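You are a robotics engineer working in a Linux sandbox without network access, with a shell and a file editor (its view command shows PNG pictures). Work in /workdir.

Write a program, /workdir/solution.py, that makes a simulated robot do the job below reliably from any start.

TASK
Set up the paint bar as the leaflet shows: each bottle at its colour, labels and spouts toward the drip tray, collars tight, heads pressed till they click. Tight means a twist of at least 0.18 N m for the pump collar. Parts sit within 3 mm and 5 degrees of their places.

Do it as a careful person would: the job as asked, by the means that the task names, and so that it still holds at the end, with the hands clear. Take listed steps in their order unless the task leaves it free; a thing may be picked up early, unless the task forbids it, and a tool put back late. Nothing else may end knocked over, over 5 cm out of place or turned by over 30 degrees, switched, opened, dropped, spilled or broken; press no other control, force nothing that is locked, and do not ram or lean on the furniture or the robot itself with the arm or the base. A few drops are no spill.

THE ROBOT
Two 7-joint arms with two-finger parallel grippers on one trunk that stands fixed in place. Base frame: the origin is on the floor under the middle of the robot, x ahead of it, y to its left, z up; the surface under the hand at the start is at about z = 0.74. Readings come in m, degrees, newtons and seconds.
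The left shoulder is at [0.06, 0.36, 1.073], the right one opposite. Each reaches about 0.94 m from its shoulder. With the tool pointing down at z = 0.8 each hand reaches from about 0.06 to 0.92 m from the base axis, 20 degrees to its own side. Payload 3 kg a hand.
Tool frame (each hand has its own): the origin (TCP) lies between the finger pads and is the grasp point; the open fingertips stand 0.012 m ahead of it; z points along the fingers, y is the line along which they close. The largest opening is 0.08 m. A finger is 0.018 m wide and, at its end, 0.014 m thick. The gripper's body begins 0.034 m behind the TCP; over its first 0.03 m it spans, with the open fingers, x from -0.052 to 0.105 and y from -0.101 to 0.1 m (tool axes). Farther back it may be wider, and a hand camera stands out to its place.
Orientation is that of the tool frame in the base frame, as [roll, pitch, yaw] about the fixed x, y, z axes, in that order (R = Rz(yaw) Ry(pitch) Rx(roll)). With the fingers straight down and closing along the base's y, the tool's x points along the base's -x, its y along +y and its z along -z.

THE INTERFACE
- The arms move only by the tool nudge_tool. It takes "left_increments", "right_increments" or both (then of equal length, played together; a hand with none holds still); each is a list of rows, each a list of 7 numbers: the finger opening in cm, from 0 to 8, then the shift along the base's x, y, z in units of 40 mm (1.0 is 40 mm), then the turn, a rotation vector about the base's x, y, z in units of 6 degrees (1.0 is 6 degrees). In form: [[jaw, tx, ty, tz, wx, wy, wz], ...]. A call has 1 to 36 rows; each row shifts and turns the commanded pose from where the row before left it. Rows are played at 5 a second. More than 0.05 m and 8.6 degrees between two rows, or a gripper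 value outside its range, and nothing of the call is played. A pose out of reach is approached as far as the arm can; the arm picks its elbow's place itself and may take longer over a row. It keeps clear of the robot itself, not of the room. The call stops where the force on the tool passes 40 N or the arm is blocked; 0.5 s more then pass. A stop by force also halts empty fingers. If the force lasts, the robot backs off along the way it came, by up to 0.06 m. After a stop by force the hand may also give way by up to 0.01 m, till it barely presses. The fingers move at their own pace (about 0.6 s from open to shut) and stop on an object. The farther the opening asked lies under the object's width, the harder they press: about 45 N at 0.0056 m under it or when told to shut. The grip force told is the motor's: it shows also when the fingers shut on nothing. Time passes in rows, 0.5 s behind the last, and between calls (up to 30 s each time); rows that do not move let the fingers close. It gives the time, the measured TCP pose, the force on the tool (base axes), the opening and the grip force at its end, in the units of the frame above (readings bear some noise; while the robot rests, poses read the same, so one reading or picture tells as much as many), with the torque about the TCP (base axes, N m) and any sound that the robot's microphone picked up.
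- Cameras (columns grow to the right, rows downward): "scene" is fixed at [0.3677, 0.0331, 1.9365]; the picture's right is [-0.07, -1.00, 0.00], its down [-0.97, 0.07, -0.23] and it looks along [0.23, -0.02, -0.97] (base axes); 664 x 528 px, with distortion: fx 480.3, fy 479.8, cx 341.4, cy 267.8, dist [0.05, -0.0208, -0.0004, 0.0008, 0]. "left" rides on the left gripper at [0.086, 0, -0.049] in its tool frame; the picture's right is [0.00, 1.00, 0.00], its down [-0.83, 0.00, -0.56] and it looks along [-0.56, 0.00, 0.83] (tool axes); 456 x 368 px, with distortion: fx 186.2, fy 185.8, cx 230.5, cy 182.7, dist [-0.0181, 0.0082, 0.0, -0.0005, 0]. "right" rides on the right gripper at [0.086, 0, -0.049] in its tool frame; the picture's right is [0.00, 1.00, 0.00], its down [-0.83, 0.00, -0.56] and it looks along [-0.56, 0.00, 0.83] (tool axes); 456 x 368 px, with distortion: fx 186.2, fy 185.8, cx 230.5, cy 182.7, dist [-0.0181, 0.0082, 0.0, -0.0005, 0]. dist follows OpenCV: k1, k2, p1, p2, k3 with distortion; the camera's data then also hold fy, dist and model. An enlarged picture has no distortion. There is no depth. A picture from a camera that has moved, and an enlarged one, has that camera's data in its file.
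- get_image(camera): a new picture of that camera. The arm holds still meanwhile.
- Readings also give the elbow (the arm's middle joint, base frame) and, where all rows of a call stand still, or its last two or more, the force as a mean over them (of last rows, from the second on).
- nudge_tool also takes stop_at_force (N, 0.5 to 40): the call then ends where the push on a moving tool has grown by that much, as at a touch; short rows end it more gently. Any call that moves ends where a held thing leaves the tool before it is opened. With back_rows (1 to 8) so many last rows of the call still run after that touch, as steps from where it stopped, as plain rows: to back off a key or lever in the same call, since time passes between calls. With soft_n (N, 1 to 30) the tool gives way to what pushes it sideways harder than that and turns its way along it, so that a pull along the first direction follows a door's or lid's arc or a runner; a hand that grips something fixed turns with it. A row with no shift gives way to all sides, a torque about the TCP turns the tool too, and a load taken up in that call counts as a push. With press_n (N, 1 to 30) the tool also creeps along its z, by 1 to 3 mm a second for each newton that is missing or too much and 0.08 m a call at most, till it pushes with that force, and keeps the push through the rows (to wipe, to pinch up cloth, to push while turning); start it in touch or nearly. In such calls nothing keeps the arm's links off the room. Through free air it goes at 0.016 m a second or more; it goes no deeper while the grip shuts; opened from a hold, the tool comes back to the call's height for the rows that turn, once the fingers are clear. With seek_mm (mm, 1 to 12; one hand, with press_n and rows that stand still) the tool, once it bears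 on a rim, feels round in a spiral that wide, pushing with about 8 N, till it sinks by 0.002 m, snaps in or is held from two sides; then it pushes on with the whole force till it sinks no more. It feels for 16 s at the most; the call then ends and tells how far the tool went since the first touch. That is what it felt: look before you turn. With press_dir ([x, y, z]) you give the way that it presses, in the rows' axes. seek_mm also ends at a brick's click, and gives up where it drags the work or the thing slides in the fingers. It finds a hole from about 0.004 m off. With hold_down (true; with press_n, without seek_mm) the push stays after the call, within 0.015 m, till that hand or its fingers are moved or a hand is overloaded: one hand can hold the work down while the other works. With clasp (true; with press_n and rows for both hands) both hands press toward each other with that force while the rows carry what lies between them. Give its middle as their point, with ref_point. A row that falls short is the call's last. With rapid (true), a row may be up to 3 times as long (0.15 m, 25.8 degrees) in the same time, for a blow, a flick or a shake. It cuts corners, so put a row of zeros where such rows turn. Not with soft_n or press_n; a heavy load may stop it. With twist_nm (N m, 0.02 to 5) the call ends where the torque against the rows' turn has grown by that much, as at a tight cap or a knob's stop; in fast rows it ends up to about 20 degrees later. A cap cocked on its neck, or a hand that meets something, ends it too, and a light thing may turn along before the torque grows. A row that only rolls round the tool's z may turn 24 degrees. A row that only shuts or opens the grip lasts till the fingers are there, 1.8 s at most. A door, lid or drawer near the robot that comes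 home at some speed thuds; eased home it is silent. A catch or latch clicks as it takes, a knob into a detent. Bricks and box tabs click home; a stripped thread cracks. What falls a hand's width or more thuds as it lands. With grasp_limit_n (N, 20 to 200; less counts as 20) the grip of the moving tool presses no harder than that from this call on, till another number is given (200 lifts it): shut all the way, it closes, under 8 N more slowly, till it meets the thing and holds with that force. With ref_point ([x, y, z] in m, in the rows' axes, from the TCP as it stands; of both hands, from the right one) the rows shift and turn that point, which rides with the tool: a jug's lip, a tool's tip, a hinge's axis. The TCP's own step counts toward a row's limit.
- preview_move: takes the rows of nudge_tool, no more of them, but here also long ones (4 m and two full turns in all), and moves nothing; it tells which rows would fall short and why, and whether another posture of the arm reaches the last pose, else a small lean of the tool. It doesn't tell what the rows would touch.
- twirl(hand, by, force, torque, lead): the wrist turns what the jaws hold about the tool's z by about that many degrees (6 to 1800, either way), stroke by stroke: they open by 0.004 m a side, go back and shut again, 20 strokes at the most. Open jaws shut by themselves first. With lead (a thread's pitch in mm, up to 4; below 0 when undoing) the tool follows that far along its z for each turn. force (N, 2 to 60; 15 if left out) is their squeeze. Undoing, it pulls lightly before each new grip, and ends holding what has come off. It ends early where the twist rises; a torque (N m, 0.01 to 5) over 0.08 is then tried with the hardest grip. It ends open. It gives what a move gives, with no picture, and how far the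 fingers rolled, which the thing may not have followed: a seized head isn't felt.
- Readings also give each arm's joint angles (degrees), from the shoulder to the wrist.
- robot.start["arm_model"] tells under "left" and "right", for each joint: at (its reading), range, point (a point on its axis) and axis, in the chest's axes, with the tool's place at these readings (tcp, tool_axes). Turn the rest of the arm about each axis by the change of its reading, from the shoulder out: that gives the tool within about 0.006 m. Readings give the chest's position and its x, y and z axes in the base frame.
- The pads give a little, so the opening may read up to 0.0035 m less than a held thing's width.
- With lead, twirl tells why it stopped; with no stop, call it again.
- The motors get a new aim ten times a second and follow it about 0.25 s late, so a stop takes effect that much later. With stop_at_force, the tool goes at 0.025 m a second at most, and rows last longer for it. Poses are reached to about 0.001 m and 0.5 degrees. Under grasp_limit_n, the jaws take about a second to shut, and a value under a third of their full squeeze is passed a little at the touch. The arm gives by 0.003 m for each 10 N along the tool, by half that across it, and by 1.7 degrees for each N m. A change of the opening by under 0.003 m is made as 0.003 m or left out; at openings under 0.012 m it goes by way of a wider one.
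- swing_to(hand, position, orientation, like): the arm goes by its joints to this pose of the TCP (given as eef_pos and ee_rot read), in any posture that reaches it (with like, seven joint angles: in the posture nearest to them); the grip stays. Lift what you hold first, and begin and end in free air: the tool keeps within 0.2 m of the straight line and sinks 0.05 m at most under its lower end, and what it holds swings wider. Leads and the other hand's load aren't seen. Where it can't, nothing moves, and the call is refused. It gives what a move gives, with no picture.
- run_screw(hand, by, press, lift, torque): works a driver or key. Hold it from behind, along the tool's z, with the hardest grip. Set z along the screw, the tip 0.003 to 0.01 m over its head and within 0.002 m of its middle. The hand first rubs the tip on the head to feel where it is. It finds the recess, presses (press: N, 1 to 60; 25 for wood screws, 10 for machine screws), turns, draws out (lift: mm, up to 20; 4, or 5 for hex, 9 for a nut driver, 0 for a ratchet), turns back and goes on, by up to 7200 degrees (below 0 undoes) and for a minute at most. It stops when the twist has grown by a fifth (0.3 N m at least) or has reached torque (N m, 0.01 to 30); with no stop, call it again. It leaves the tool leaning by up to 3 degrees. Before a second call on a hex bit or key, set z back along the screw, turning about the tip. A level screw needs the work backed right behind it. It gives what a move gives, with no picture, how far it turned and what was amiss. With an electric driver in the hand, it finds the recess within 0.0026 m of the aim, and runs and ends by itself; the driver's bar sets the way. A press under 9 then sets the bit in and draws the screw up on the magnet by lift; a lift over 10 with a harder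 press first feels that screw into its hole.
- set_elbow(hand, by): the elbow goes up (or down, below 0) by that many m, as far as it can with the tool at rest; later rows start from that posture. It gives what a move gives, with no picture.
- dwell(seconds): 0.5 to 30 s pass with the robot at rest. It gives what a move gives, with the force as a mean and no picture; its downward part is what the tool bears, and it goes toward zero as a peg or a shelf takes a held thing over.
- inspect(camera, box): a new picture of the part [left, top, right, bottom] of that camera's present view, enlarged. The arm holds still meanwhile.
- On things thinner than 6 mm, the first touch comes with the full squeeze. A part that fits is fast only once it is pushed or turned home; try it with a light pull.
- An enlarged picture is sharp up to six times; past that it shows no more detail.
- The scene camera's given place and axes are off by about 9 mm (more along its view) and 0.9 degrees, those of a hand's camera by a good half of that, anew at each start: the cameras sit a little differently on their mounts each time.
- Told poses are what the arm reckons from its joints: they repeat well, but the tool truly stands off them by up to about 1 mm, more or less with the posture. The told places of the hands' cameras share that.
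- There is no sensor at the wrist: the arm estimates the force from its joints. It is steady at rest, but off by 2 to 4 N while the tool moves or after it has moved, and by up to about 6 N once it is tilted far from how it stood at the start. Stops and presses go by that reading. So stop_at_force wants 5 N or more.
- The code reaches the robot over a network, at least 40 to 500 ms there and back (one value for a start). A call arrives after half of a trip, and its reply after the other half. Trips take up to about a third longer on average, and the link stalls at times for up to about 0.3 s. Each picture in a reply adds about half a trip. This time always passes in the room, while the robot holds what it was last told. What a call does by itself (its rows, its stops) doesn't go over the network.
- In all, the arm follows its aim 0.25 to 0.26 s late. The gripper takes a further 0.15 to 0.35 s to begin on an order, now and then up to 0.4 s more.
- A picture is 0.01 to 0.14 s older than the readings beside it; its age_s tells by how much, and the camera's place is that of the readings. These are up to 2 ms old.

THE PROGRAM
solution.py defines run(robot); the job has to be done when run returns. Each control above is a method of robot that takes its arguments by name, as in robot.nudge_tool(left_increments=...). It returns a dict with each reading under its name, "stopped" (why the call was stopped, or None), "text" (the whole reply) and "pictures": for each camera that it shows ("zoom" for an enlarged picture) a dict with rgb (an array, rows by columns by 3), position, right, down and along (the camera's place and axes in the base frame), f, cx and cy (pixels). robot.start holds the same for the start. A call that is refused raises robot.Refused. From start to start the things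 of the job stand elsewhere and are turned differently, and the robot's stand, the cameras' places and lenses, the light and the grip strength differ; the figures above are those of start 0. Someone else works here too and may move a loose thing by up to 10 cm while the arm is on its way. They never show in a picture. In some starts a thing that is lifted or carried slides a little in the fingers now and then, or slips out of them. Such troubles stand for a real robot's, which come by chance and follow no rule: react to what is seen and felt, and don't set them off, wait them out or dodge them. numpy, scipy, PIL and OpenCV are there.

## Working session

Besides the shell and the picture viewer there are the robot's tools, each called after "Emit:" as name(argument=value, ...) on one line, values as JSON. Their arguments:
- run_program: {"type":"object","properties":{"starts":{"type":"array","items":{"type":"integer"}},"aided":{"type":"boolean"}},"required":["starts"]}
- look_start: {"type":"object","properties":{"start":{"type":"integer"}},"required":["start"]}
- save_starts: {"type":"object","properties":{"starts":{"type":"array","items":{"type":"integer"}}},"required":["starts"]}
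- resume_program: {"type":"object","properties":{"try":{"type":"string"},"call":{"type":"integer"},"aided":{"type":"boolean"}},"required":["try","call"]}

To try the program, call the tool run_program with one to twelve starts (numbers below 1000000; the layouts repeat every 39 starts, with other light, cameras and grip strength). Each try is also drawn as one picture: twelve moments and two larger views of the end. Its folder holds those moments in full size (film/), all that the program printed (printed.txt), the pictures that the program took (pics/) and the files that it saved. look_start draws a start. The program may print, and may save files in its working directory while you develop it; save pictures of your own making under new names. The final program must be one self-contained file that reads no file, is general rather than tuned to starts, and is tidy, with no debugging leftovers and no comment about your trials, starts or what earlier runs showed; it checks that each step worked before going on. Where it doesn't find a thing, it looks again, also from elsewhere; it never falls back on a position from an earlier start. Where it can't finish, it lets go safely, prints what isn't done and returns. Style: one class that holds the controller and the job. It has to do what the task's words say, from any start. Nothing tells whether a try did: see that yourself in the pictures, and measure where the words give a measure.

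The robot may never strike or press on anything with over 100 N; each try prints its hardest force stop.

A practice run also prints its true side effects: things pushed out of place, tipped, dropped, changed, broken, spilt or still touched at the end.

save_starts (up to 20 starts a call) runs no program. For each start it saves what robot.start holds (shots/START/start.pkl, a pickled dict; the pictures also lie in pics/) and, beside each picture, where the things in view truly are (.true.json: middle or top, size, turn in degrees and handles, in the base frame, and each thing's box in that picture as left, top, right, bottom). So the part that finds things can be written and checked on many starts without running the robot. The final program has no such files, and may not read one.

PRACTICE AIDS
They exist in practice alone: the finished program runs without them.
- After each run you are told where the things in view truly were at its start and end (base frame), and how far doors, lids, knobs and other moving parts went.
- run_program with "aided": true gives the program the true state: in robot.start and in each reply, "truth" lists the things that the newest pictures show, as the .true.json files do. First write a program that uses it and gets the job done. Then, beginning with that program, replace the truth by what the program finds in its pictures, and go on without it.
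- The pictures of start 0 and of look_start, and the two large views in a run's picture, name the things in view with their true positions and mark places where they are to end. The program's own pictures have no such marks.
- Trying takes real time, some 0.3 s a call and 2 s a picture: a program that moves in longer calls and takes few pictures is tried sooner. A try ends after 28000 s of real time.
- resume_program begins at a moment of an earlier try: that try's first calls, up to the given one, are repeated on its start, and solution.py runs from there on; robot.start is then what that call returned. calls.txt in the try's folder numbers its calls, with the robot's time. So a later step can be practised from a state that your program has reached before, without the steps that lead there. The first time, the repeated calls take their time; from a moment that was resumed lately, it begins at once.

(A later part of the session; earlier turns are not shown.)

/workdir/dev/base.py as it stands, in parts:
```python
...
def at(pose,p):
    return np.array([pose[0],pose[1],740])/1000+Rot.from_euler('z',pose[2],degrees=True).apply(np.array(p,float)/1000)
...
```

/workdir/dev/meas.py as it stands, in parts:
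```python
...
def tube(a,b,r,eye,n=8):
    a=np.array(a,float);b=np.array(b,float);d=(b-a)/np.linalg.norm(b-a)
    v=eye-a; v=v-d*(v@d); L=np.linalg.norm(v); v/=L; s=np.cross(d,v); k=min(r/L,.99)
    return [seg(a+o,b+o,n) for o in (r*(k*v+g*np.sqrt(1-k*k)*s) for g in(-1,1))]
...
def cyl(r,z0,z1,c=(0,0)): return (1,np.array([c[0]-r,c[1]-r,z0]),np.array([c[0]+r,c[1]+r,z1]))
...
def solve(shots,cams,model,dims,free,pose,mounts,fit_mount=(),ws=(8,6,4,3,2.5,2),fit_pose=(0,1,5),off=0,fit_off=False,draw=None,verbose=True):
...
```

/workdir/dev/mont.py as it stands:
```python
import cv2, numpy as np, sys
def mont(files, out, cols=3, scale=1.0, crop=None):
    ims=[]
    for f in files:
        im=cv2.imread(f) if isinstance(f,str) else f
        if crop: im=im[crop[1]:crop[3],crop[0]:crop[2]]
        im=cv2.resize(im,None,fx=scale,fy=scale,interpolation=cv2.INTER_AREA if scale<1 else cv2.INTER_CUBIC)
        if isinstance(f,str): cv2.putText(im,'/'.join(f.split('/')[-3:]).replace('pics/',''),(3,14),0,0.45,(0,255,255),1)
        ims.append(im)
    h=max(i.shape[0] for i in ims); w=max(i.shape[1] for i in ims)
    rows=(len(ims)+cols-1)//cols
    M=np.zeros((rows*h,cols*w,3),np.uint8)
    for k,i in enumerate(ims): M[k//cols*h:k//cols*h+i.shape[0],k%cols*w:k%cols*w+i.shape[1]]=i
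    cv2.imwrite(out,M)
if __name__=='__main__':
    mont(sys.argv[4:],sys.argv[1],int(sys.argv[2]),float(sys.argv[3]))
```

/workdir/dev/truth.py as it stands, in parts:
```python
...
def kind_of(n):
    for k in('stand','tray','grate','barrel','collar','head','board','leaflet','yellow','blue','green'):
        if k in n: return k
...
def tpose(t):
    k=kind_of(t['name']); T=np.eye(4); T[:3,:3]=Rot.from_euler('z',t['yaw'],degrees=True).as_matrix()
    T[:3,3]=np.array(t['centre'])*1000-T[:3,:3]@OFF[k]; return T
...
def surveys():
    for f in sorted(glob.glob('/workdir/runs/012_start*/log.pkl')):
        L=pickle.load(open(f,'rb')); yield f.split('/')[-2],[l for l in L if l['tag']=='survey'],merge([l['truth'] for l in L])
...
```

View /workdir/dev/m1.png

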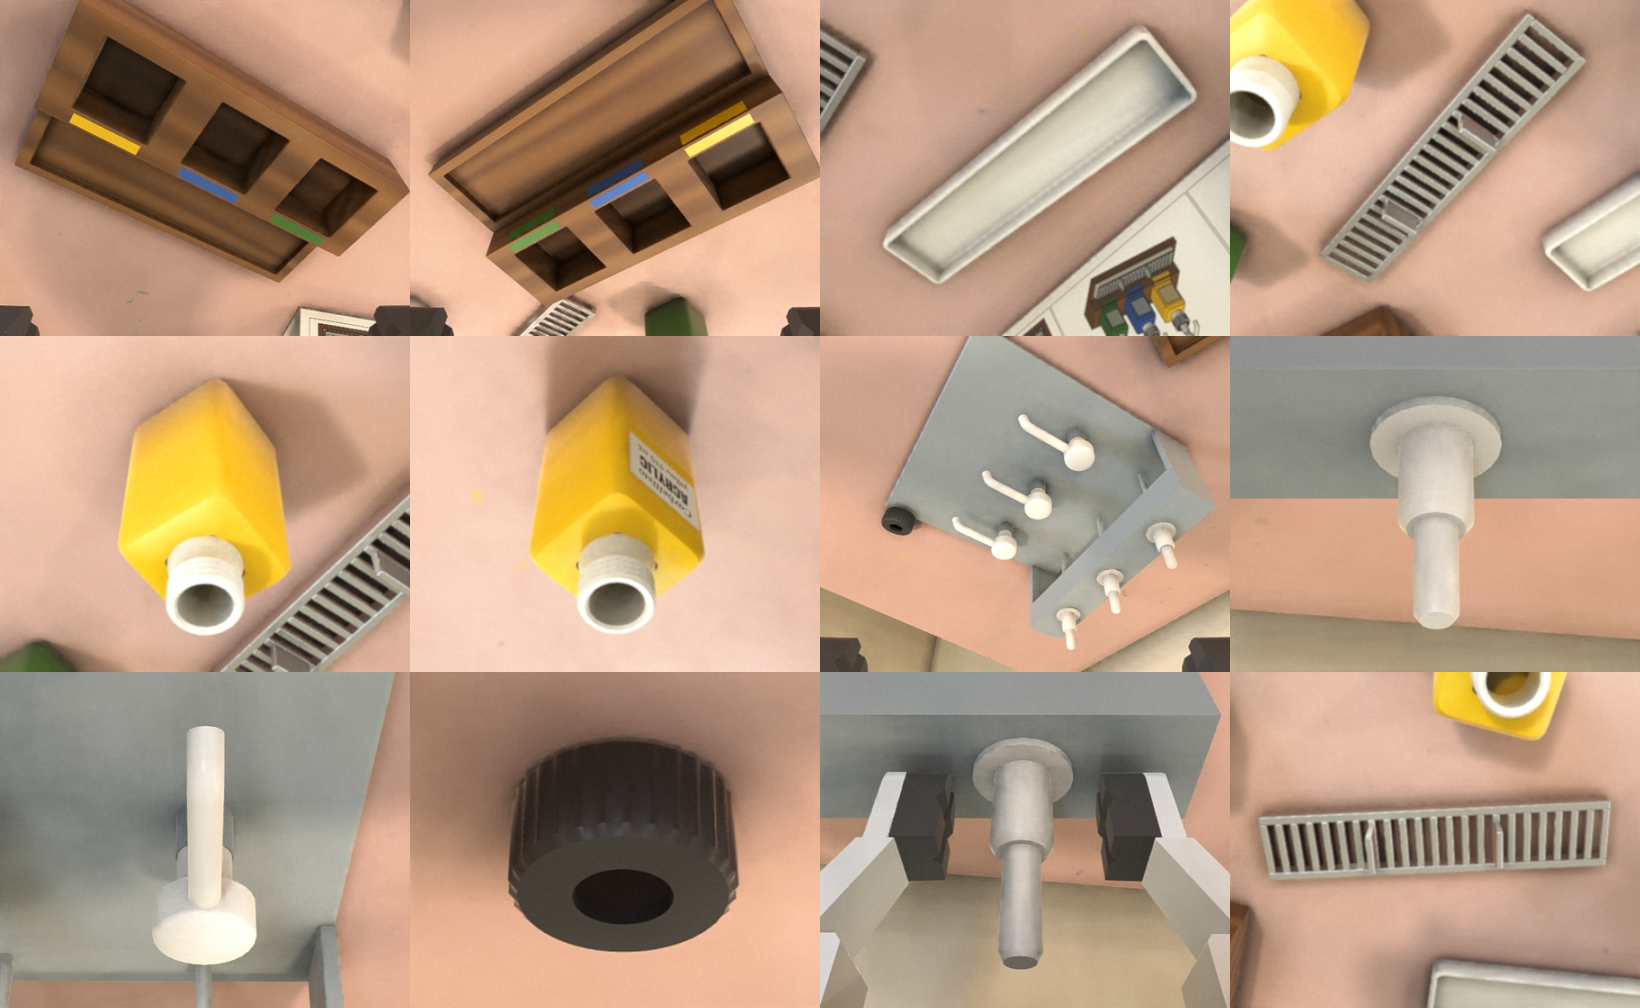

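```bash
cd /workdir
cat > dev/p1_vision.py <<'E'
"""Sets up the paint bar: stand, drip tray, grate, bottles, barrels, collars and pump heads.

Lengths are in mm and angles in degrees; poses are 4 x 4 matrices.  A part's own frame has its
origin in the middle of its foot (a barrel's: under its flange); fronts, labels and spouts
face its -y.
"""
import itertools
from types import SimpleNamespace

import cv2
import numpy as np
from scipy.spatial.transform import Rotation

TABLE = 740.0
PAINTS = ("yellow", "blue", "green")
POCKETS = (-74.0, 0.0, 74.0)
POCKET_Y, RECESS_Y = 34.2, -35.7
RACK_PLACES = (-70.0, 0.0, 70.0)


# ---------------------------------------------------------------------------- geometry

def shift(x=0.0, y=0.0, z=0.0):
    pose = np.eye(4)
    pose[:3, 3] = x, y, z
    return pose


def turn(x=0.0, y=0.0, z=0.0):
    """The pose of a rotation vector."""
    pose = np.eye(4)
    pose[:3, :3] = Rotation.from_rotvec([x, y, z], degrees=True).as_matrix()
    return pose


def inverse(pose):
    return np.linalg.inv(pose)


def carry(pose, points):
    return np.asarray(points, float) @ pose[:3, :3].T + pose[:3, 3]


def rotvec(pose):
    return Rotation.from_matrix(pose[:3, :3]).as_rotvec(degrees=True)


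def nudged(pose, step):
    """The pose shifted by step[:3] and turned about its own origin by step[3:]."""
    result = turn(*step[3:]) @ pose
    result[:3, 3] = pose[:3, 3] + step[:3]
    return result


def difference(pose, origin):
    """The step that nudges origin into pose."""
    return np.r_[pose[:3, 3] - origin[:3, 3], rotvec(pose @ inverse(origin))]


def wrap(angle):
    return (angle + 180.0) % 360.0 - 180.0


def yaw_of(pose):
    return np.degrees(np.arctan2(pose[1, 0], pose[0, 0]))


def tilt_of(pose):
    return np.degrees(np.arccos(np.clip(pose[2, 2], -1.0, 1.0)))


def unit(vectors):
    return vectors / np.maximum(np.linalg.norm(vectors, axis=-1, keepdims=True), 1e-9)


def box(x0, x1, y0, y1, z0, z1):
    return False, np.array([x0, y0, z0], float), np.array([x1, y1, z1], float)


def drum(radius, z0, z1):
    return True, np.array([-radius, -radius, z0], float), np.array([radius, radius, z1], float)


def corners(solid):
    return np.array(list(itertools.product(*zip(solid[1], solid[2]))))


def hidden(points, eye, solids, skin=0.3):
    """Which points the solids hide from the eye."""
    ray = eye - points
    ray = np.where(np.abs(ray) < 1e-9, 1e-9, ray)
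    result = np.zeros(len(points), bool)
    for is_round, low, high in solids:
        first, second = (low + skin - points) / ray, (high - skin - points) / ray
        enter, leave = np.minimum(first, second).max(1), np.maximum(first, second).min(1)
        if is_round:
            a, b = (ray[:, :2] ** 2).sum(1), (points * ray)[:, :2].sum(1)
            root = b * b - a * ((points[:, :2] ** 2).sum(1) - (high[0] - skin) ** 2)
            half = np.sqrt(np.maximum(root, 0.0))
            enter, leave = np.maximum(enter, (-b - half) / a), np.minimum(leave, (half - b) / a)
        result |= (leave > np.maximum(enter, 0.0)) & (enter < 1.0)
    return result


# ---------------------------------------------------------------------------- the parts' shapes

SOLIDS = {
    "stand": [box(-118, 118, -70, 70, 0, 10), box(-118, 118, -70, -63, 0, 16),
              box(-118, -109, -70, 0, 0, 16), box(109, 118, -70, 0, 0, 16),
              box(-118, 118, -8.5, 9, 0, 16), box(-118, 118, -1.5, 9, 0, 42),
              box(-118, 118, 59.3, 70, 0, 42)]
             + [box(x0, x1, -1.5, 70, 0, 42) for x0, x1 in ((-118, -99), (-49, -25), (25, 49), (99, 118))],
    "tray": [box(-107, 107, -25, 25, 0, 3), box(-106, 106, -26, -23, 1, 16), box(-106, 106, 23, 26, 1, 16),
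             box(-108, -105, -24, 24, 1, 16), box(105, 108, -24, 24, 1, 16)],
    "grate": [box(-103, 103, -21, 21, 0, 9), box(-38.8, -35.2, -12, 12, 0, 25), box(35.2, 38.8, -12, 12, 0, 25)],
    "bottle": [box(-24, 24, -19, 19, 0, 80), box(-19, 19, -24, 24, 0, 80), box(-22, 22, -22, 22, 0, 80),
               drum(19, 80, 87), drum(13.2, 80, 112)],
    "barrel": [drum(3, -85, 0), drum(8.5, -35, 0), drum(12.5, 0, 2), drum(7, 0, 20), drum(4, 0, 38), drum(3, 0, 40)],
    "collar": [drum(17.3, 0, 15), drum(16, 0, 17)],
    "head": [drum(7.4, 0, 15), drum(13.5, 15, 27), box(-3, 3, -62, 0, 17, 23)],
    "board": [box(-115, 115, -117.5, 117.5, 0, 6), box(-115, 115, 72.5, 112.5, 66, 96),
              box(-115, -105, 72.5, 112.5, 0, 96), box(105, 115, 72.5, 112.5, 0, 96)],
    "leaflet": [box(-210, 210, -97 + 0.51 * z, 97, z, z + 20) for z in range(0, 260, 20)],
}


def line(start, end, count):
    """Samples of a straight edge: points and directions."""
    start, end = np.array(start, float), np.array(end, float)
    along = np.linspace(0.06, 0.94, count)[:, None]
    return start + (end - start) * along, np.tile(unit(end - start), (count, 1))


def rectangle(x0, x1, y0, y1, z, counts, cut=0.0):
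    return ([line((x0 + cut, y, z), (x1 - cut, y, z), counts[0]) for y in (y0, y1)]
            + [line((x, y0 + cut, z), (x, y1 - cut, z), counts[1]) for x in (x0, x1)])


def ring(radius, z, count=40):
    angle = np.arange(count) * 2 * np.pi / count
    cos, sin = np.cos(angle), np.sin(angle)
    return [(np.c_[radius * cos, radius * sin, z + 0 * cos], np.c_[-sin, cos, 0 * cos])]


def flanks(start, end, radius, eye, count):
    """The two outlines of a round rod as seen from the eye."""
    start, end = np.array(start, float), np.array(end, float)
    axis = unit(end - start)
    out = eye - start - axis * ((eye - start) @ axis)
    lean = radius / max(np.linalg.norm(out), 1e-6)
    if lean > 0.8:
        return []
    offsets = [radius * (lean * unit(out) + side * np.sqrt(1 - lean ** 2) * np.cross(axis, unit(out)))
               for side in (-1, 1)]
    return [line(start + offset, end + offset, count) for offset in offsets]


def outline(kind, eye):
    """The edges of a part that a camera at eye may see, as points and directions."""
    def upright(radius, z0, z1, count, x=0.0, y=0.0):
        return flanks((x, y, z0), (x, y, z1), radius, eye, count)

    if kind == "stand":
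        edges = rectangle(-117.8, 117.8, -1.5, 69.8, 41.7, (24, 10)) + rectangle(-118, 118, -70, 70, 0, (16, 10))
        edges += [line((-x, y, 15.9), (x, y, 15.9), 24) for x, y in ((117.8, -69.8), (109.2, -62.9))]
        edges += [line((x, -63, 15.9), (x, -8, 15.9), 8) for x in (-117.8, -109.2, 109.2, 117.8)]
        for x in POCKETS:
            edges += rectangle(x - 25, x + 25, POCKET_Y - 25, POCKET_Y + 25, 41.7, (7, 7))
            edges += rectangle(x - 22.2, x + 22.2, -1.4, 7, 41.7, (7, 3))[1:]
    elif kind == "tray":
        edges = rectangle(-108, 108, -26, 26, 15.5, (30, 14), 4) + rectangle(-105, 105, -23, 23, 16, (20, 8), 3)
    elif kind == "grate":
        edges = rectangle(-103, 103, -21, 21, 9, (30, 14))
        edges += [line((x, -12, 25), (x, 12, 25), 5) for x in (-38.8, -35.2, 35.2, 38.8)]
    elif kind == "bottle":
        edges = ring(13.3, 112) + ring(9.4, 112) + upright(13.3, 95, 110, 4)
        edges += rectangle(-24, 24, -24, 24, 1.5, (8, 8), 6) + rectangle(-24, 24, -24, 24, 79, (10, 10), 6)
        for x, y in itertools.product((-18.5, 18.5), repeat=2):
            edges += upright(5.5, 8, 74, 12, x, y)
    elif kind == "barrel":
        edges = ring(12.5, 2) + ring(3, 40, 16) + upright(7, 4, 19, 8) + upright(4, 23, 37, 10)
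    elif kind == "collar":
        edges = ring(7.6, 17, 24) + ring(16, 17) + ring(17.5, 0) + upright(17.5, 1, 14, 8)
    elif kind == "head":
        edges = ring(13.5, 26.5) + ring(13.5, 15) + upright(13.5, 16, 26, 4)
        edges += flanks((0, -16, 21), (0, -56, 19), 4, eye, 20)
    elif kind == "board":
        edges = rectangle(-115, 115, -117.5, 117.5, 6, (24, 24)) + rectangle(-115, 115, 72.5, 112.5, 96, (24, 8))
    else:
        edges = [line((-210, y, z), (210, y, z), 30) for y, z in ((-97, 0), (38, 265))]
        edges += [line((x, -97, 0), (x, 38, 265), 24) for x in (-210, 210)]
    return np.vstack([edge[0] for edge in edges]), np.vstack([edge[1] for edge in edges])


# ---------------------------------------------------------------------------- the parts' colours

# Mean and spread of log brightness, log red/green and log blue/green, relative to the table top.
COLOURS = {
    "table": ((0.0, 0.0, 0.0), (0.30, 0.04, 0.04)),
    "wood": ((-0.6, 0.10, -0.25), (0.22, 0.05, 0.07)),
    "hollow": ((-1.3, 0.10, -0.22), (0.30, 0.06, 0.08)),
    "white": ((0.17, -0.17, 0.035), (0.15, 0.03, 0.03)),
    "steel": ((-0.33, -0.14, 0.02), (0.20, 0.035, 0.03)),
    "slate": ((-0.08, -0.235, 0.08), (0.20, 0.025, 0.025)),
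    "black": ((-1.1, -0.14, 0.05), (0.35, 0.07, 0.05)),
    "yellow": ((-0.3, 0.02, -1.15), (0.35, 0.10, 0.38)),
    "blue": ((-0.5, -0.52, 0.53), (0.30, 0.13, 0.17)),
    "green": ((-0.65, -0.55, -0.44), (0.30, 0.14, 0.16)),
}


def patch(x0, x1, y0, y1):
    return np.array(list(itertools.product(np.arange(x0, x1 + 1, 4.0), np.arange(y0, y1 + 1, 4.0))))


def border(x, y):
    return np.vstack([edge[0][:, :2] for edge in rectangle(-x, x, -y, y, 0, (int(x / 2), int(y / 2)))])


def circles(*radii):
    return np.vstack([ring(radius, 0, 16)[0][0][:, :2] for radius in radii])


def colour_pattern(kind, paint=None):
    """What a part looks like from above: weight, colours, height and points of each feature."""
    timber, pale = ("wood", "hollow"), ("white", "steel")
    if kind == "stand":
        pockets = np.vstack([patch(x - 16, x + 16, 18, 50) for x in POCKETS])
        strips = np.vstack([patch(x - 18, x + 18, 0, 4) for x in POCKETS])
        return [(0.3, ("wood",), 14, patch(-112, 112, -66, -22)), (0.3, timber, 42, patch(-112, 112, 14, 66)),
                (0.25, ("hollow",), 36, pockets), (0.15, PAINTS, 42, strips), (-0.6, timber, 20, border(130, 82))]
    if kind == "tray":
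        return [(0.6, ("white",), 10, patch(-100, 100, -20, 20)), (0.4, pale, 10, patch(-100, 100, -20, 20)),
                (-1.0, pale + ("slate",), 10, border(118, 36))]
    if kind == "grate":
        return [(0.5, ("steel", "black"), 9, patch(-96, 96, -12, 12)),
                (0.5, pale + ("black",), 9, patch(-96, 96, -16, 16)),
                (-1.0, pale + ("slate", "black"), 9, border(113, 31))]
    if kind == "bottle":
        return ([(0.3, (paint,), z, circles(8, 17)) for z in (20, 50, 80)]
                + [(0.2, pale + ("black",), 110, circles(10)), (-0.3, (paint,), 50, circles(46))])
    if kind == "collar":
        return [(1.0, ("black",), 13, circles(5, 11)), (-0.5, ("black",), 10, circles(28)),
                (0.5, ("table", "slate"), 10, circles(30)), (-0.5, tuple(COLOURS), 10, circles(30))]
    if kind == "board":
        heads = np.vstack([patch(x - 6, x + 6, 6, 18) for x in RACK_PLACES])
        grey = ("slate", "steel")
        return [(0.6, ("slate",), 6, patch(-104, 104, -110, -46)), (0.3, grey, 96, patch(-108, 108, 78, 106)),
                (0.1, ("white",), 46, heads), (-0.6, ("slate",), 6, border(127, 130))]
    heights = (10, 70, 130, 190)
    return ([(0.25, pale, z, patch(-200, 200, 0.51 * z - 97, 0.51 * z - 96)) for z in heights]
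            + [(-0.1, pale, z, np.array([(-224, 0.51 * z - 97), (224, 0.51 * z - 97)])) for z in heights[:2]]
            + [(-0.4, pale, 0, patch(-200, 200, -112, -111))])


# ---------------------------------------------------------------------------- pictures

def gripper_solids(opening):
    """The gripper in the tool's frame."""
    solids = [box(-26, 26, -102, 102, -100, -34), box(70, 108, -17, 17, -82, -43), box(20, 75, -12, 12, -95, -60),
              box(-52, -25, -18, 18, -90, -50), drum(50, -160, -100), drum(80, -300, -160)]
    for thick, z0, z1 in ((14, -9, 12), (20, -22, -9), (27, -34, -22)):
        solids += [box(-10.5, 10.5, opening / 2, opening / 2 + thick, z0, z1),
                   box(-10.5, 10.5, -opening / 2 - thick, -opening / 2, z0, z1)]
    return solids


def project(shot, points):
    """Pixels of points given in the camera's frame."""
    return shot.centre + shot.f * points[..., :2] / np.maximum(points[..., 2:], 1.0)


def sample(image, pixels):
    pixels = np.clip(pixels, -9, 9999).astype(np.float32)
    return cv2.remap(image, pixels[..., 0], pixels[..., 1], cv2.INTER_LINEAR)


def make_shot(picture, hand, tool, opening, mount, slack):
    """A picture without distortion, in log colours, with the pixels that the gripper leaves free."""
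    rgb, f = picture["rgb"], picture["f"]
    free = np.full(rgb.shape[:2], 255, np.uint8)
    if "dist" in picture:
        told = np.array([[f, 0, picture["cx"] - 0.5], [0, picture["fy"], picture["cy"] - 0.5], [0, 0, 1]])
        wanted = np.array([told[0], [0, f, told[1, 2]], told[2]])
        rgb, free = (cv2.undistort(image, told, np.array(picture["dist"]), None, wanted) for image in (rgb, free))
    shot = SimpleNamespace(hand=hand, tool=tool, f=f, centre=np.array([picture["cx"], picture["cy"]]) - 0.5,
                           image=np.log(cv2.GaussianBlur(rgb.astype(np.float32), (0, 0), 1.0) + 12.0))
    solids = gripper_solids(opening)
    for _, low, high in [box(-26, 26, -102, 102, -50, -34)] + solids[6:]:
        points = carry(inverse(mount), corners((False, low - slack, high + slack)))
        cv2.fillConvexPoly(free, cv2.convexHull(project(shot, points).astype(np.int32)), 0)
    shot.free = cv2.erode((free > 250).astype(np.float32), np.ones((7, 7)), borderValue=0)
    return shot


def colour_shares(shot, camera):
    """For each colour, how likely each pixel shows it.  The table top sets the white balance."""
    image = shot.image
    features = np.dstack([image.mean(2), image[..., 0] - image[..., 1], image[..., 2] - image[..., 1]])
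    ground = np.stack(np.meshgrid(np.arange(300, 900, 8.0), np.arange(-520, 520, 8.0), TABLE), -1)[:, :, 0]
    pixels = project(shot, carry(inverse(camera), ground))
    seen = sample(features, pixels)[sample(shot.free, pixels) > 0.99]
    pink = seen[(np.abs(seen[:, 1] - 0.24) < 0.14) & (np.abs(seen[:, 2] + 0.11) < 0.11)]
    features -= np.median(pink, axis=0) if len(pink) > 50 else (4.9, 0.2, -0.11)
    odds = {name: np.exp(-0.5 * (((features - np.float32(mean)) / np.float32(spread)) ** 2).sum(2))
            / np.float32(np.prod(spread) ** 0.5) for name, (mean, spread) in COLOURS.items()}
    total = sum(odds.values()) + 0.02
    return {name: value / total for name, value in odds.items()}


def find_pattern(pattern, shots, cameras, area, yaws, cell=4.0):
    """How well the pattern matches at each place of the area, at its best yaw there."""
    reach = int(max(np.linalg.norm(feature[3], axis=1).max() for feature in pattern) / cell) + 2
    xs, ys = (np.arange(low - reach * cell, high + reach * cell, cell) for low, high in area)
    grid = np.stack(np.meshgrid(xs, ys, 0.0, indexing="ij"), -1)[:, :, 0]
    layers = []
    for _, colours, z, _ in pattern:
        total, weights = 0.0, 0.05
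        for shot, camera in zip(shots, cameras):
            points = grid + (0, 0, TABLE + z)
            steep = (camera[2, 3] - TABLE) / np.linalg.norm(points - camera[:3, 3], axis=2)
            pixels = project(shot, carry(inverse(camera), points))
            weight = sample(shot.free, pixels) * steep ** 4
            total = total + weight * sample(sum(shot.shares[name] for name in colours), pixels)
            weights = weights + weight
        layers.append((total / weights).astype(np.float32))
    best, best_yaw = np.full(grid.shape[:2], -9.0), np.zeros(grid.shape[:2])
    for yaw in yaws:
        score = 0.0
        for (weight, _, _, points), layer in zip(pattern, layers):
            cells = np.rint(points @ turn(z=yaw)[:2, :2].T / cell).astype(int) + reach
            kernel = np.zeros((2 * reach + 1,) * 2, np.float32)
            np.add.at(kernel, tuple(cells.T), weight / len(cells))
            score = score + cv2.filter2D(layer, -1, kernel)
        best_yaw[score > best] = yaw
        best = np.maximum(best, score)
    inner = np.s_[reach:-reach, reach:-reach]
    return best[inner], grid[inner][..., :2], best_yaw[inner]
E
cat > dev/t_find.py <<'E'
import sys,time
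exec(open('/workdir/dev/p1_vision.py').read())
from truth import *
def tool_of(l):
    T=np.eye(4); T[:3,:3]=l['pose'][1]; T[:3,3]=l['pose'][0]*1000; return T
def cam_of(p):
    T=np.eye(4); T[:3,:3]=Rot.from_matrix(np.array([p['right'],p['down'],p['along']]).T).as_matrix(); T[:3,3]=np.array(p['position'])*1000; return T
def load(L,slack=5):
    shots=[];cams=[]
    for l in L:
        tool=tool_of(l); cam=cam_of(l['pic']); s=make_shot(l['pic'],l['cam'],tool,80,inverse(tool)@cam,slack); s.rgb=l['pic']['rgb']
        s.shares=colour_shares(s,cam); shots.append(s); cams.append(cam)
    return shots,cams
YAWS=dict(stand=range(0,360,5),tray=range(0,180,4),grate=range(0,180,4),bottle=[0],collar=[0],board=range(0,360,5),leaflet=range(0,360,6))
SYM=dict(stand=360,tray=180,grate=180,board=360,leaflet=360)
if __name__=='__main__':
  for name,L,T in surveys():
    t0=time.time(); shots,cams=load(L); out=[]
    for k in sys.argv[1:] or ('stand','tray','grate','yellow','blue','green','collar','board','leaflet'):
        kind='bottle' if k in PAINTS else k
        sc,g,yw=find_pattern(colour_pattern(kind,k),shots,cams,((280,1020),(-640,680)),YAWS[kind])
        tr=[tpose(t) for t in T if kind_of(t['name'])==k]; s=''
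        for i in range(4 if k=='collar' else 2):
            j=np.unravel_index(sc.argmax(),sc.shape); p=g[j]
            if i<(3 if k=='collar' else 1) and tr:
                M=min(tr,key=lambda M:np.linalg.norm(M[:2,3]-p)); e=np.linalg.norm(M[:2,3]-p)
                s+=f' {sc[j]:.2f}/{e:.0f}'+(f'/{(yw[j]-yaw_of(M)+SYM[k]/2)%SYM[k]-SYM[k]/2:.0f}' if k in SYM else '')
            else: s+=f' ({sc[j]:.2f})'
            sc[np.linalg.norm(g-p,axis=2)<(32 if k=='collar' else 70 if kind=='bottle' else 120)]=-1
        out.append(k[:3]+s)
    print(name[9:],f'{time.time()-t0:.0f}s',' '.join(out))
E
cd dev; python3 t_find.py
```

```text
79 9s sta 0.67/2/-2 (0.37) tra 0.62/1/1 (0.46) gra 0.77/3/0 (0.44) yel 0.81/2 (0.35) blu 0.79/3 (0.27) gre 0.79/3 (0.32) col 0.92/0 0.92/3 0.92/5 (0.12) boa 0.83/2/-1 (0.51) lea 0.71/6/3 (0.59)
80 9s sta 0.74/0/0 (0.44) tra 0.77/4/0 (0.37) gra 0.86/1/-1 (0.41) yel 0.89/6 (0.39) blu 0.87/4 (0.29) gre 0.81/4 (0.29) col 0.87/3 0.85/4 0.81/2 (0.14) boa 0.81/3/0 (0.56) lea 0.71/5/0 (0.62)
82 9s sta 0.74/7/0 (0.44) tra 0.71/6/-2 (0.45) gra 0.88/1/-1 (0.52) yel 0.85/2 (0.46) blu 0.84/3 (0.31) gre 0.82/2 (0.33) col 0.88/1 0.85/3 0.83/1 (0.24) boa 0.81/4/2 (0.47) lea 0.72/11/1 (0.59)
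84 9s sta 0.71/1/0 (0.44) tra 0.73/6/1 (0.35) gra 0.91/2/0 (0.51) yel 0.88/6 (0.37) blu 0.84/6 (0.32) gre 0.85/3 (0.33) col 0.87/1 0.84/3 0.72/4 (0.27) boa 0.75/3/-2 (0.45) lea 0.65/10/4 (0.63)
86 9s sta 0.68/3/0 (0.42) tra 0.62/7/-2 (0.40) gra 0.80/7/0 (0.55) yel 0.74/12 (0.33) blu 0.75/13 (0.28) gre 0.70/5 (0.31) col 0.89/2 0.79/3 0.65/1 (0.39) boa 0.82/3/0 (0.55) lea 0.64/7/-1 (0.56)
88 8s sta 0.60/2/1 (0.34) tra 0.66/3/1 (0.32) gra 0.92/2/-2 (0.42) yel 0.84/4 (0.39) blu 0.82/7 (0.28) gre 0.71/3 (0.36) col 0.85/2 0.82/4 0.80/2 (0.18) boa 0.79/5/-2 (0.42) lea 0.74/61/0 (0.61)
91 8s sta 0.74/1/0 (0.43) tra 0.79/6/-3 (0.40) gra 0.89/1/-1 (0.47) yel 0.76/5 (0.41) blu 0.74/3 (0.29) gre 0.73/5 (0.32) col 0.81/1 0.78/3 0.68/7 (0.17) boa 0.72/5/2 (0.48) lea 0.75/14/0 (0.59)
93 8s sta 0.74/6/-1 (0.42) tra 0.72/13/2 (0.48) gra 0.78/6/0 (0.43) yel 0.86/4 (0.39) blu 0.83/11 (0.30) gre 0.82/3 (0.30) col 0.84/2 0.80/4 0.68/4 (0.21) boa 0.72/2/3 (0.47) lea 0.70/22/0 (0.60)
96 8s sta 0.71/0/-2 (0.43) tra 0.67/11/-1 (0.39) gra 0.90/6/-2 (0.54) yel 0.87/3 (0.34) blu 0.89/2 (0.30) gre 0.85/2 (0.32) col 0.85/6 0.83/4 0.76/7 (0.16) boa 0.78/1/0 (0.46) lea 0.71/12/4 (0.62)
97 8s sta 0.75/1/-3 (0.42) tra 0.78/10/-1 (0.31) gra 0.88/4/-1 (0.43) yel 0.82/2 (0.40) blu 0.74/6 (0.33) gre 0.88/4 (0.33) col 0.89/6 0.87/4 0.78/2 (0.28) boa 0.84/4/-1 (0.45) lea 0.70/32/0 (0.62)
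```

```bash
cd /workdir/dev; python3 - <<'E'
s=open('p1_vision.py').read()
s=s.replace("""image=np.log(cv2.GaussianBlur(rgb.astype(np.float32), (0, 0), 1.0) + 12.0))""","""image=cv2.GaussianBlur(rgb.astype(np.float32), (0, 0), 1.0))""")
s=s.replace("""    image = shot.image
    features""","""    image = np.log(shot.image + 12.0)
    features""")
s=s.replace("""            + [(-0.1, pale, z, np.array([(-224, 0.51 * z - 97), (224, 0.51 * z - 97)])) for z in heights[:2]]
            + [(-0.4, pale, 0, patch(-200, 200, -112, -111))])""","""            + [(-0.4, pale, 20, np.vstack([patch(x, x + 40, -90, -84) for x in (-260, 220)])),
               (-0.4, pale, 0, patch(-200, 200, -112, -111))])""")
s+='''

def edge_samples(kind, pose, shot, camera, blockers):
    """The part's visible edges in a picture, and how they move there with the part and the camera."""
    eye = camera[:3, 3]
    points, directions = outline(kind, carry(inverse(pose), eye))
    points, directions = carry(pose, points), directions @ pose[:3, :3].T
    local = carry(inverse(camera), points)
    pixels = project(shot, local)
    seen = sample(shot.free, pixels[None])[0] > 0.99
    for place, solids in [(pose, SOLIDS[kind])] + blockers:
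        back = inverse(place)
        seen[seen] = ~hidden(carry(back, points[seen]), carry(back, eye), solids)
    points, directions, local, pixels = points[seen], directions[seen], local[seen], pixels[seen]
    flow = np.zeros((len(points), 2, 3))
    flow[:, 0, 0] = flow[:, 1, 1] = 1.0
    flow[:, :, 2] = -local[:, :2] / local[:, 2:]
    flow = flow * (shot.f / local[:, 2, None, None]) @ camera[:3, :3].T
    tangents = unit(np.einsum("nij,nj->ni", flow, directions))
    normals = np.c_[tangents[:, 1], -tangents[:, 0]]
    pull = np.einsum("ni,nij->nj", normals, flow)
    return SimpleNamespace(pixels=pixels, tangents=tangents, normals=normals, flow=flow, scale=shot.f / local[:, 2],
                           by_part=np.c_[pull, np.radians(np.cross(points - pose[:3, 3], pull))],
                           by_camera=-np.c_[pull, np.radians(np.cross(points - eye, pull))])


def ridge_maps(shot, spread):
    """Edge strength from 0 to 1 for eight directions, widened by spread pixels."""
    across, down = np.gradient(shot.image, axis=(1, 0))
    xx, xy, yy = ((a * b).sum(2) for a, b in ((across, across), (across, down), (down, down)))
    power = xx + yy + 1e-6
    size = 2 * int(spread) + 1
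    maps = []
    for angle in np.arange(8) * np.pi / 8:
        cos, sin = float(np.cos(angle)), float(np.sin(angle))
        strength = ((xx * cos * cos + 2 * xy * cos * sin + yy * sin * sin) / power) ** 4 * power / (power + 30)
        widened = cv2.dilate(strength, cv2.getStructuringElement(cv2.MORPH_ELLIPSE, (size, size)))
        maps.append(cv2.blur(widened, (size, size)) * shot.free)
    return np.array(maps)


def search_edges(kind, poses, views, radius):
    """Of the poses, each shifted by up to radius, the one whose outline meets most edges."""
    steps = np.linspace(-radius, radius, 21)
    offsets = np.array(list(itertools.product(steps, steps)))
    maps = [ridge_maps(shot, 1 + 0.04 * radius * shot.f / np.linalg.norm(camera[:3, 3] - poses[0][:3, 3]))
            for shot, camera, _ in views]
    best = (-1.0, poses[0])
    for pose in poses:
        total, count = np.zeros(len(offsets)), 20
        for view, ridges in zip(views, maps):
            edges = edge_samples(kind, pose, *view)
            pixels = np.rint(edges.pixels[:, :, None] + edges.flow[:, :, :2] @ offsets.T).astype(int)
            direction = np.rint(np.arctan2(edges.normals[:, 1], edges.normals[:, 0]) * 8 / np.pi).astype(int) % 8
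            total += ridges[direction[:, None], pixels[:, 1].clip(0, ridges.shape[1] - 1),
                            pixels[:, 0].clip(0, ridges.shape[2] - 1)].sum(0)
            count += len(pixels)
        if total.max() / count > best[0]:
            best = total.max() / count, shift(*offsets[total.argmax()]) @ pose
    return best[1]


def nearest_edges(shot, edges, window):
    """The distance along each normal to the likeliest edge within the window, and whether there is one."""
    steps = np.arange(-np.ceil(window) - 1, np.ceil(window) + 1.1, 0.5)
    across = edges.pixels[:, None] + steps[None, :, None] * edges.normals[:, None]
    profile = sum(sample(shot.image, across + k * edges.tangents[:, None]) for k in (-1.5, 0, 1.5)) / 3
    slope = np.linalg.norm(profile[:, 2:] - profile[:, :-2], axis=2)
    before, middle, after = slope[:, :-2], slope[:, 1:-1], slope[:, 2:]
    steps = steps[2:-2]
    merit = (np.minimum(middle, 20) * np.exp(-0.5 * (steps / (0.6 * window)) ** 2)
             * ((middle >= after) & (middle > before) & (middle > 3)))
    index = np.arange(len(merit)), merit.argmax(1)
    bend = np.minimum(before[index] - 2 * middle[index] + after[index], -1e-6)
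    return steps[index[1]] + 0.25 * (before[index] - after[index]) / bend, merit[index] > 0


def fit_edges(kind, pose, views, spread, windows=(4, 3, 2.5, 2, 2), mount_spread=None, prior=None):
    """Moves the part, and optionally the camera on its mount, until its outline lies on the edges.

    Returns the pose, the mount's correction and the share of the outline that met an edge.
    """
    prior = pose if prior is None else prior
    firmness = np.r_[spread, [1e-4] * 6 if mount_spread is None else mount_spread] ** -2.0
    mount, share = np.eye(4), 0.0
    for window in windows:
        rows, gaps, found, tolerance = [], [], [], []
        for shot, camera, blockers in views:
            edges = edge_samples(kind, pose, shot, camera @ mount, blockers)
            if len(edges.pixels):
                gap, good = nearest_edges(shot, edges, window)
                axes = (camera @ mount)[:3, :3]
                rows.append(np.c_[edges.by_part, edges.by_camera[:, :3] @ axes, edges.by_camera[:, 3:] @ axes])
                gaps.append(gap)
                found.append(good)
                tolerance.append(np.maximum(1.2, 0.4 * edges.scale))
        if sum(map(len, gaps)) < 20:
            return prior, np.eye(4), 0.0
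        rows, gaps, found, tolerance = map(np.concatenate, (rows, gaps, found, tolerance))
        gone, step = np.r_[difference(pose, prior), difference(mount, np.eye(4))], np.zeros(12)
        for _ in range(5):
            weight = 0.3 * found / (1 + ((gaps - rows @ step) / (0.25 * window)) ** 2)
            step = np.linalg.solve(rows.T @ (weight[:, None] * rows) + np.diag(firmness),
                                   rows.T @ (weight * gaps) - firmness * gone)
        pose, mount = nudged(pose, step[:6]), mount @ nudged(np.eye(4), step[6:])
        share = np.mean(found & (np.abs(gaps - rows @ step) < tolerance))
    return pose, mount, share
'''
open('p1_vision.py','w').write(s)
E
cat > draw.py <<'E'
def overlay(kind,pose,view,scale=2):
    shot,cam,bl=view; im=cv2.resize(np.clip(shot.image,0,255).astype(np.uint8)[...,::-1].copy(),None,fx=scale,fy=scale,interpolation=cv2.INTER_CUBIC)
    e=edge_samples(kind,pose,*view)
    if len(e.pixels):
        g,ok=nearest_edges(shot,e,2)
        for p,k in zip(e.pixels,ok&(abs(g)<1.2)): cv2.circle(im,tuple(((p+.5)*scale*8-4).round().astype(int)),int(6*scale),(0,255,0) if k else (0,0,255),-1,cv2.LINE_AA,3)
    return im
E
cat > t_fit.py <<'E'
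from t_find import *
exec(open('draw.py').read())
from mont import mont
np.set_printoptions(suppress=True,precision=2,linewidth=200)
L=pickle.load(open('../runs/005_start0/log.pkl','rb'))
def views(ls,M):
    out=[]
    for l in ls:
        tool=tool_of(l); out.append((make_shot(l['pic'],l['cam'],tool,80,M,5),tool@M,[]))
    return out
M={}
for h in('left','right'):
    ls=[l for l in L if l['tag']=='stand' and l['cam']==h]; M[h]=inverse(tool_of(ls[0]))@cam_of(ls[0]['pic']); t0=time.time()
    V=views(ls,M[h]); P=shift(731,-64,740)@turn(z=77)
    P=search_edges('stand',[nudged(P,[0,0,0,0,0,a]) for a in np.arange(-6,6.1,1.5)],V,15); print(P[:3,3],yaw_of(P))
    P,m,q=fit_edges('stand',P,V,[20,20,.01,.01,.01,5],(14,12,10,8,6,4,3,2,2),[8,8,8,1,1,1]); M[h]=M[h]@m
    print(h,P[:3,3],yaw_of(P),difference(m,np.eye(4)),q,time.time()-t0)
    for v in views(ls,M[h]):
        Q,_,q=fit_edges('stand',P,[v],[5,5,5,.01,.01,5]); print('   ',difference(Q,P),round(q,2))
J={'tray':('tray',[775,282,740,82]),'grate':('grate',[644,180,740,-88]),'yellow':('bottle',[536,209,740,75]),'barrel':('barrel',[842,-361,836,0]),'collar':('collar',[442,-121,740,0]),'head':('head',[751,-303,760,-81]),'board':('board',[751,-374,740,-81])}
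ims=[]
for tag,(k,p) in J.items():
    ls=[l for l in L if l['tag']==tag]; V=views(ls,M[ls[0]['cam']]); P0=shift(*p[:3])@turn(z=p[3]); t0=time.time()
    P=search_edges(k,[P0],V,6); P,_,q=fit_edges(k,P,V,[5,5,5,.01,.01,5]); print(tag,P[:3,3],round(yaw_of(P),2),round(q,2),round(time.time()-t0,2))
    for v in V:
        Q=search_edges(k,[shift(5,-6)@nudged(P,[0,0,0,0,0,a+.5]) for a in np.arange(-6,6.1,1.5)],[v],12)
        Q,_,q=fit_edges(k,Q,[v],[5,5,.3,.01,.01,5]); print('   ',difference(Q,P)[[0,1,2,5]],round(q,2),end='')
    print(); ims+=[overlay(k,P,V[0],1),overlay(k,P,V[2],1)]
mont(ims[:12],'m1.png',4,0.9)
E
python3 t_fit.py
```

```text
[725. -73. 740.] 74.0
left [726.1  -70.78 740.  ] 74.39583647052679 [1.5  0.1  7.2  0.08 0.05 0.17] 0.8864132809086938 0.620948076248169
    [ 0.04  0.07  0.17  0.   -0.   -0.07] 0.95
    [-0.16 -0.1  -0.11  0.   -0.    0.01] 0.89
    [ 0.14 -0.06  0.26 -0.    0.    0.11] 0.92
    [ 0.43 -0.14 -0.08 -0.   -0.    0.06] 0.95
    [-0.08  0.16 -0.1   0.   -0.    0.05] 0.96
    [ 0.01 -0.05 -0.09  0.   -0.   -0.04] 0.92
    [-0.1   0.07 -0.16 -0.   -0.   -0.06] 0.91
    [ 0.07 -0.   -0.08 -0.   -0.   -0.05] 0.87
    [ 0.14  0.08 -0.56 -0.    0.    0.13] 0.78
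[726.5 -70.  740. ] 74.0
right [726.32 -70.31 740.  ] 73.90052344655163 [ 1.13  0.1  -3.32  0.06 -0.4   0.2 ] 0.9224620303756994 0.580690860748291
    [ 0.06  0.1   0.01 -0.   -0.    0.04] 0.93
    [-0.16 -0.22  0.12 -0.   -0.   -0.05] 0.92
    [-0.34  0.03  0.29 -0.   -0.   -0.02] 0.96
    [-0.04  0.03  0.01 -0.   -0.    0.02] 0.95
    [ 0.17  0.12 -0.09 -0.   -0.    0.05] 0.97
    [-0.17 -0.18  0.17 -0.   -0.    0.05] 0.9
    [ 0.17  0.18 -0.32  0.   -0.    0.01] 0.93
    [ 0.1  -0.06  0.03  0.   -0.    0.  ] 0.93
    [ 0.09 -0.07 -0.37  0.   -0.   -0.07] 0.95
    [ 0.43 -0.32 -0.76  0.   -0.   -0.06] 0.85
tray [773.98 284.32 740.  ] 82.71 0.91 0.09
    [-0.18  0.02  0.08 -0.02] 0.94    [ 0.15  0.27  0.14 -0.03] 0.88    [ 0.14  0.28  0.04 -0.01] 1.0    [-0.17 -0.43  0.1   0.06] 0.96    [-0.2  -0.48  0.02  0.08] 0.93
grate [643.76 182.08 739.4 ] -87.31 0.83 0.09
    [-0.21 -0.02  0.13 -0.08] 1.0    [ 0.69  0.07  0.05 -0.09] 0.92    [ 2.71  0.22 -0.04  1.56] 0.55    [-0.12 -0.19  0.06  0.05] 1.0    [-0.09  0.15  0.07  0.03] 1.0
yellow [535.63 210.17 738.88] 75.59 0.56 0.16
    [ 0.    0.12 -0.05  0.61] 0.66    [ 0.6  -0.07 -0.09 -2.29] 0.72    [ 0.38 -0.36 -0.07 -0.5 ] 0.66    [-0.32 -0.12 -0.12 -2.07] 0.65    [-0.67  0.13  0.01  0.28] 0.72    [-0.09 -0.16 -0.11 -2.19] 0.67    [-0.02 -0.02 -0.07  1.29] 0.66
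barrel [ 840.83 -360.5   836.12] -0.0 0.85 0.08
    [ 0.18  0.    0.06 -5.5 ] 0.99    [ 0.27 -0.46  0.14  2.  ] 0.99    [-0.23 -0.31  0.04  2.  ] 1.0    [-0.02  0.08  0.09  6.5 ] 0.99
collar [ 440.92 -119.92  739.79] -0.0 0.82 0.08
    [ 0.17 -0.42 -0.01  2.  ] 0.84    [ 0.04 -0.06 -0.04 -1.  ] 0.88    [0.06 0.02 0.05 3.5 ] 0.94    [ 0.01 -0.   -0.09  3.5 ] 0.9
head [ 751.09 -303.46  759.21] -81.44 0.85 0.07
    [-0.04  0.04  0.02 -0.04] 0.91    [ 1.86  0.15  0.02 -0.05] 0.86    [-0.16  0.13 -0.07  0.16] 0.8    [0.13 0.05 0.   0.06] 0.82
board [ 749.   -374.55  739.88] -81.58 0.82 0.05
    [-0.24 -0.49 -0.    0.11] 0.83    [ 0.03  0.34  0.1  -0.1 ] 0.84    [ 0.16 -0.16 -0.03  0.12] 0.83
```

View /workdir/dev/m1.png

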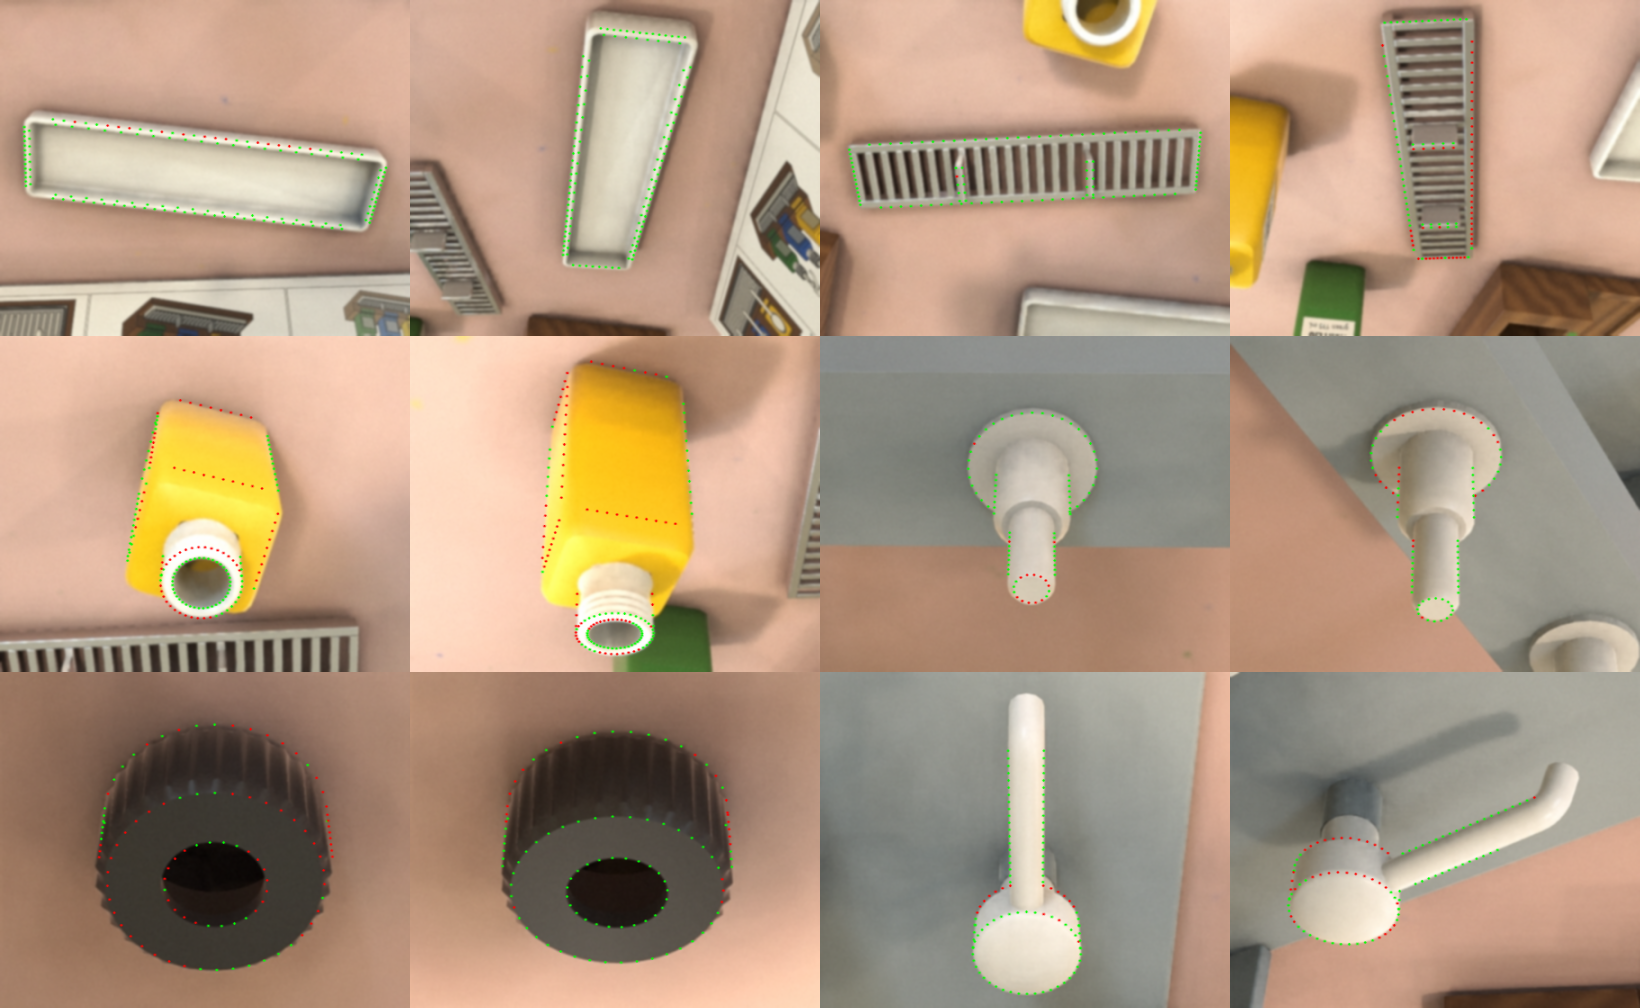

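```bash
cd /workdir/dev; cat > m_bottle.py <<'E'
import meas,pickle,numpy as np,cv2
from meas import *
np.set_printoptions(suppress=True)
L=pickle.load(open('../runs/005_start0/log.pkl','rb'))
_,ds,m,o=pickle.load(open('stand.pkl','rb')); o=-.5
def get(tag):
    S=[l for l in L if l['tag']==tag]; return [shot(l['pic']) for l in S],[l['cam'] for l in S]
state={}
def rod(key,a,b,r,eye,n,f1,f2):
    out=[]
    for i,e in enumerate(tube(a,b,r,eye,n)):
        off=e[0].mean(0)-(np.array(a)+b)/2
        k=(key,i,tuple(np.round(eye/40)))
        ok=off@f1>-.02 and off@f2>-.02
        out.append((e[0]+(0 if ok else 0),e[1],ok))
    return out
def bottle(d,eye):
    a,r,rt,S,rb=d['a'],d['r'],d['rt'],d['S'],d['rb']; X,Y,Z=np.eye(3)
    ed=[]
    for sx in(-1,1):
        for sy in(-1,1): ed+=rod(0,[sx*(a-r),sy*(a-r),8],[sx*(a-r),sy*(a-r),76],r,eye,12,sx*X,sy*Y)
        for u,v in((X,Y),(Y,X)):
            ed+=rod(0,sx*u*(a-rt)-16*v+Z*(S-rt),sx*u*(a-rt)+16*v+Z*(S-rt),rt,eye,10,sx*u,Z)
            ed+=rod(0,sx*u*(a-rb)-16*v+Z*rb,sx*u*(a-rb)+16*v+Z*rb,rb,eye,10,sx*u,-Z)
    bottle.ok=np.concatenate([[e[2]]*len(e[0]) for e in ed]+[[True]*96])
    return [e[:2] for e in ed]+[ring(d['ro'],d['H']),ring(d['ri'],d['H'])],[cyl(13,80,d['H']-.5)]
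H0=meas.hidden
def hid(P,eye,sol,eps=.25): return H0(P,eye,sol,eps)|~bottle.ok
meas.hidden=hid
sh,c=get('yellow'); d=dict(a=24,r=5.5,rt=6,S=88,rb=4,ro=13.3,ri=9.4,H=112)
p,d,_,_=solve(sh,c,bottle,d,['S'],[536,209,740,0,0,75],m,ws=(12,10,8,6),off=o)
p,d,_,_=solve(sh,c,bottle,d,list(d),p,m,ws=(6,5,4,3,3,2,2),off=o,draw=[0,2,4,5])
for i in range(len(sh)): print(solve(sh[i:i+1],c,bottle,d,[],p,m,ws=(3,2,2),off=o,verbose=False)[0].round(2))
E
python3 m_bottle.py; python3 -c "
import cv2;im=cv2.imread('/workdir/dev/s.png');cv2.imwrite('/workdir/dev/s.png',cv2.resize(im,None,fx=.75,fy=.75,interpolation=cv2.INTER_AREA))"
```

```text
pose [535.55 209.55 740.     0.     0.    75.46] med res 1.767 off -0.5
{'S': 88.55}
pose [535.73 209.07 740.     0.     0.    74.64] med res 0.534 off -0.5
{'a': 24.0, 'r': 6.55, 'rt': 7.81, 'S': 89.78, 'rb': 1.99, 'ro': 13.11, 'ri': 9.31, 'H': 110.55}
[535.51 209.   740.     0.     0.    75.  ]
[535.95 208.91 740.     0.     0.    74.27]
[535.57 208.97 740.     0.     0.    75.36]
[535.81 209.03 740.     0.     0.    74.18]
[535.66 209.02 740.     0.     0.    75.45]
[535.7  209.52 740.     0.     0.    74.66]
[535.72 209.86 740.     0.     0.    75.32]
```

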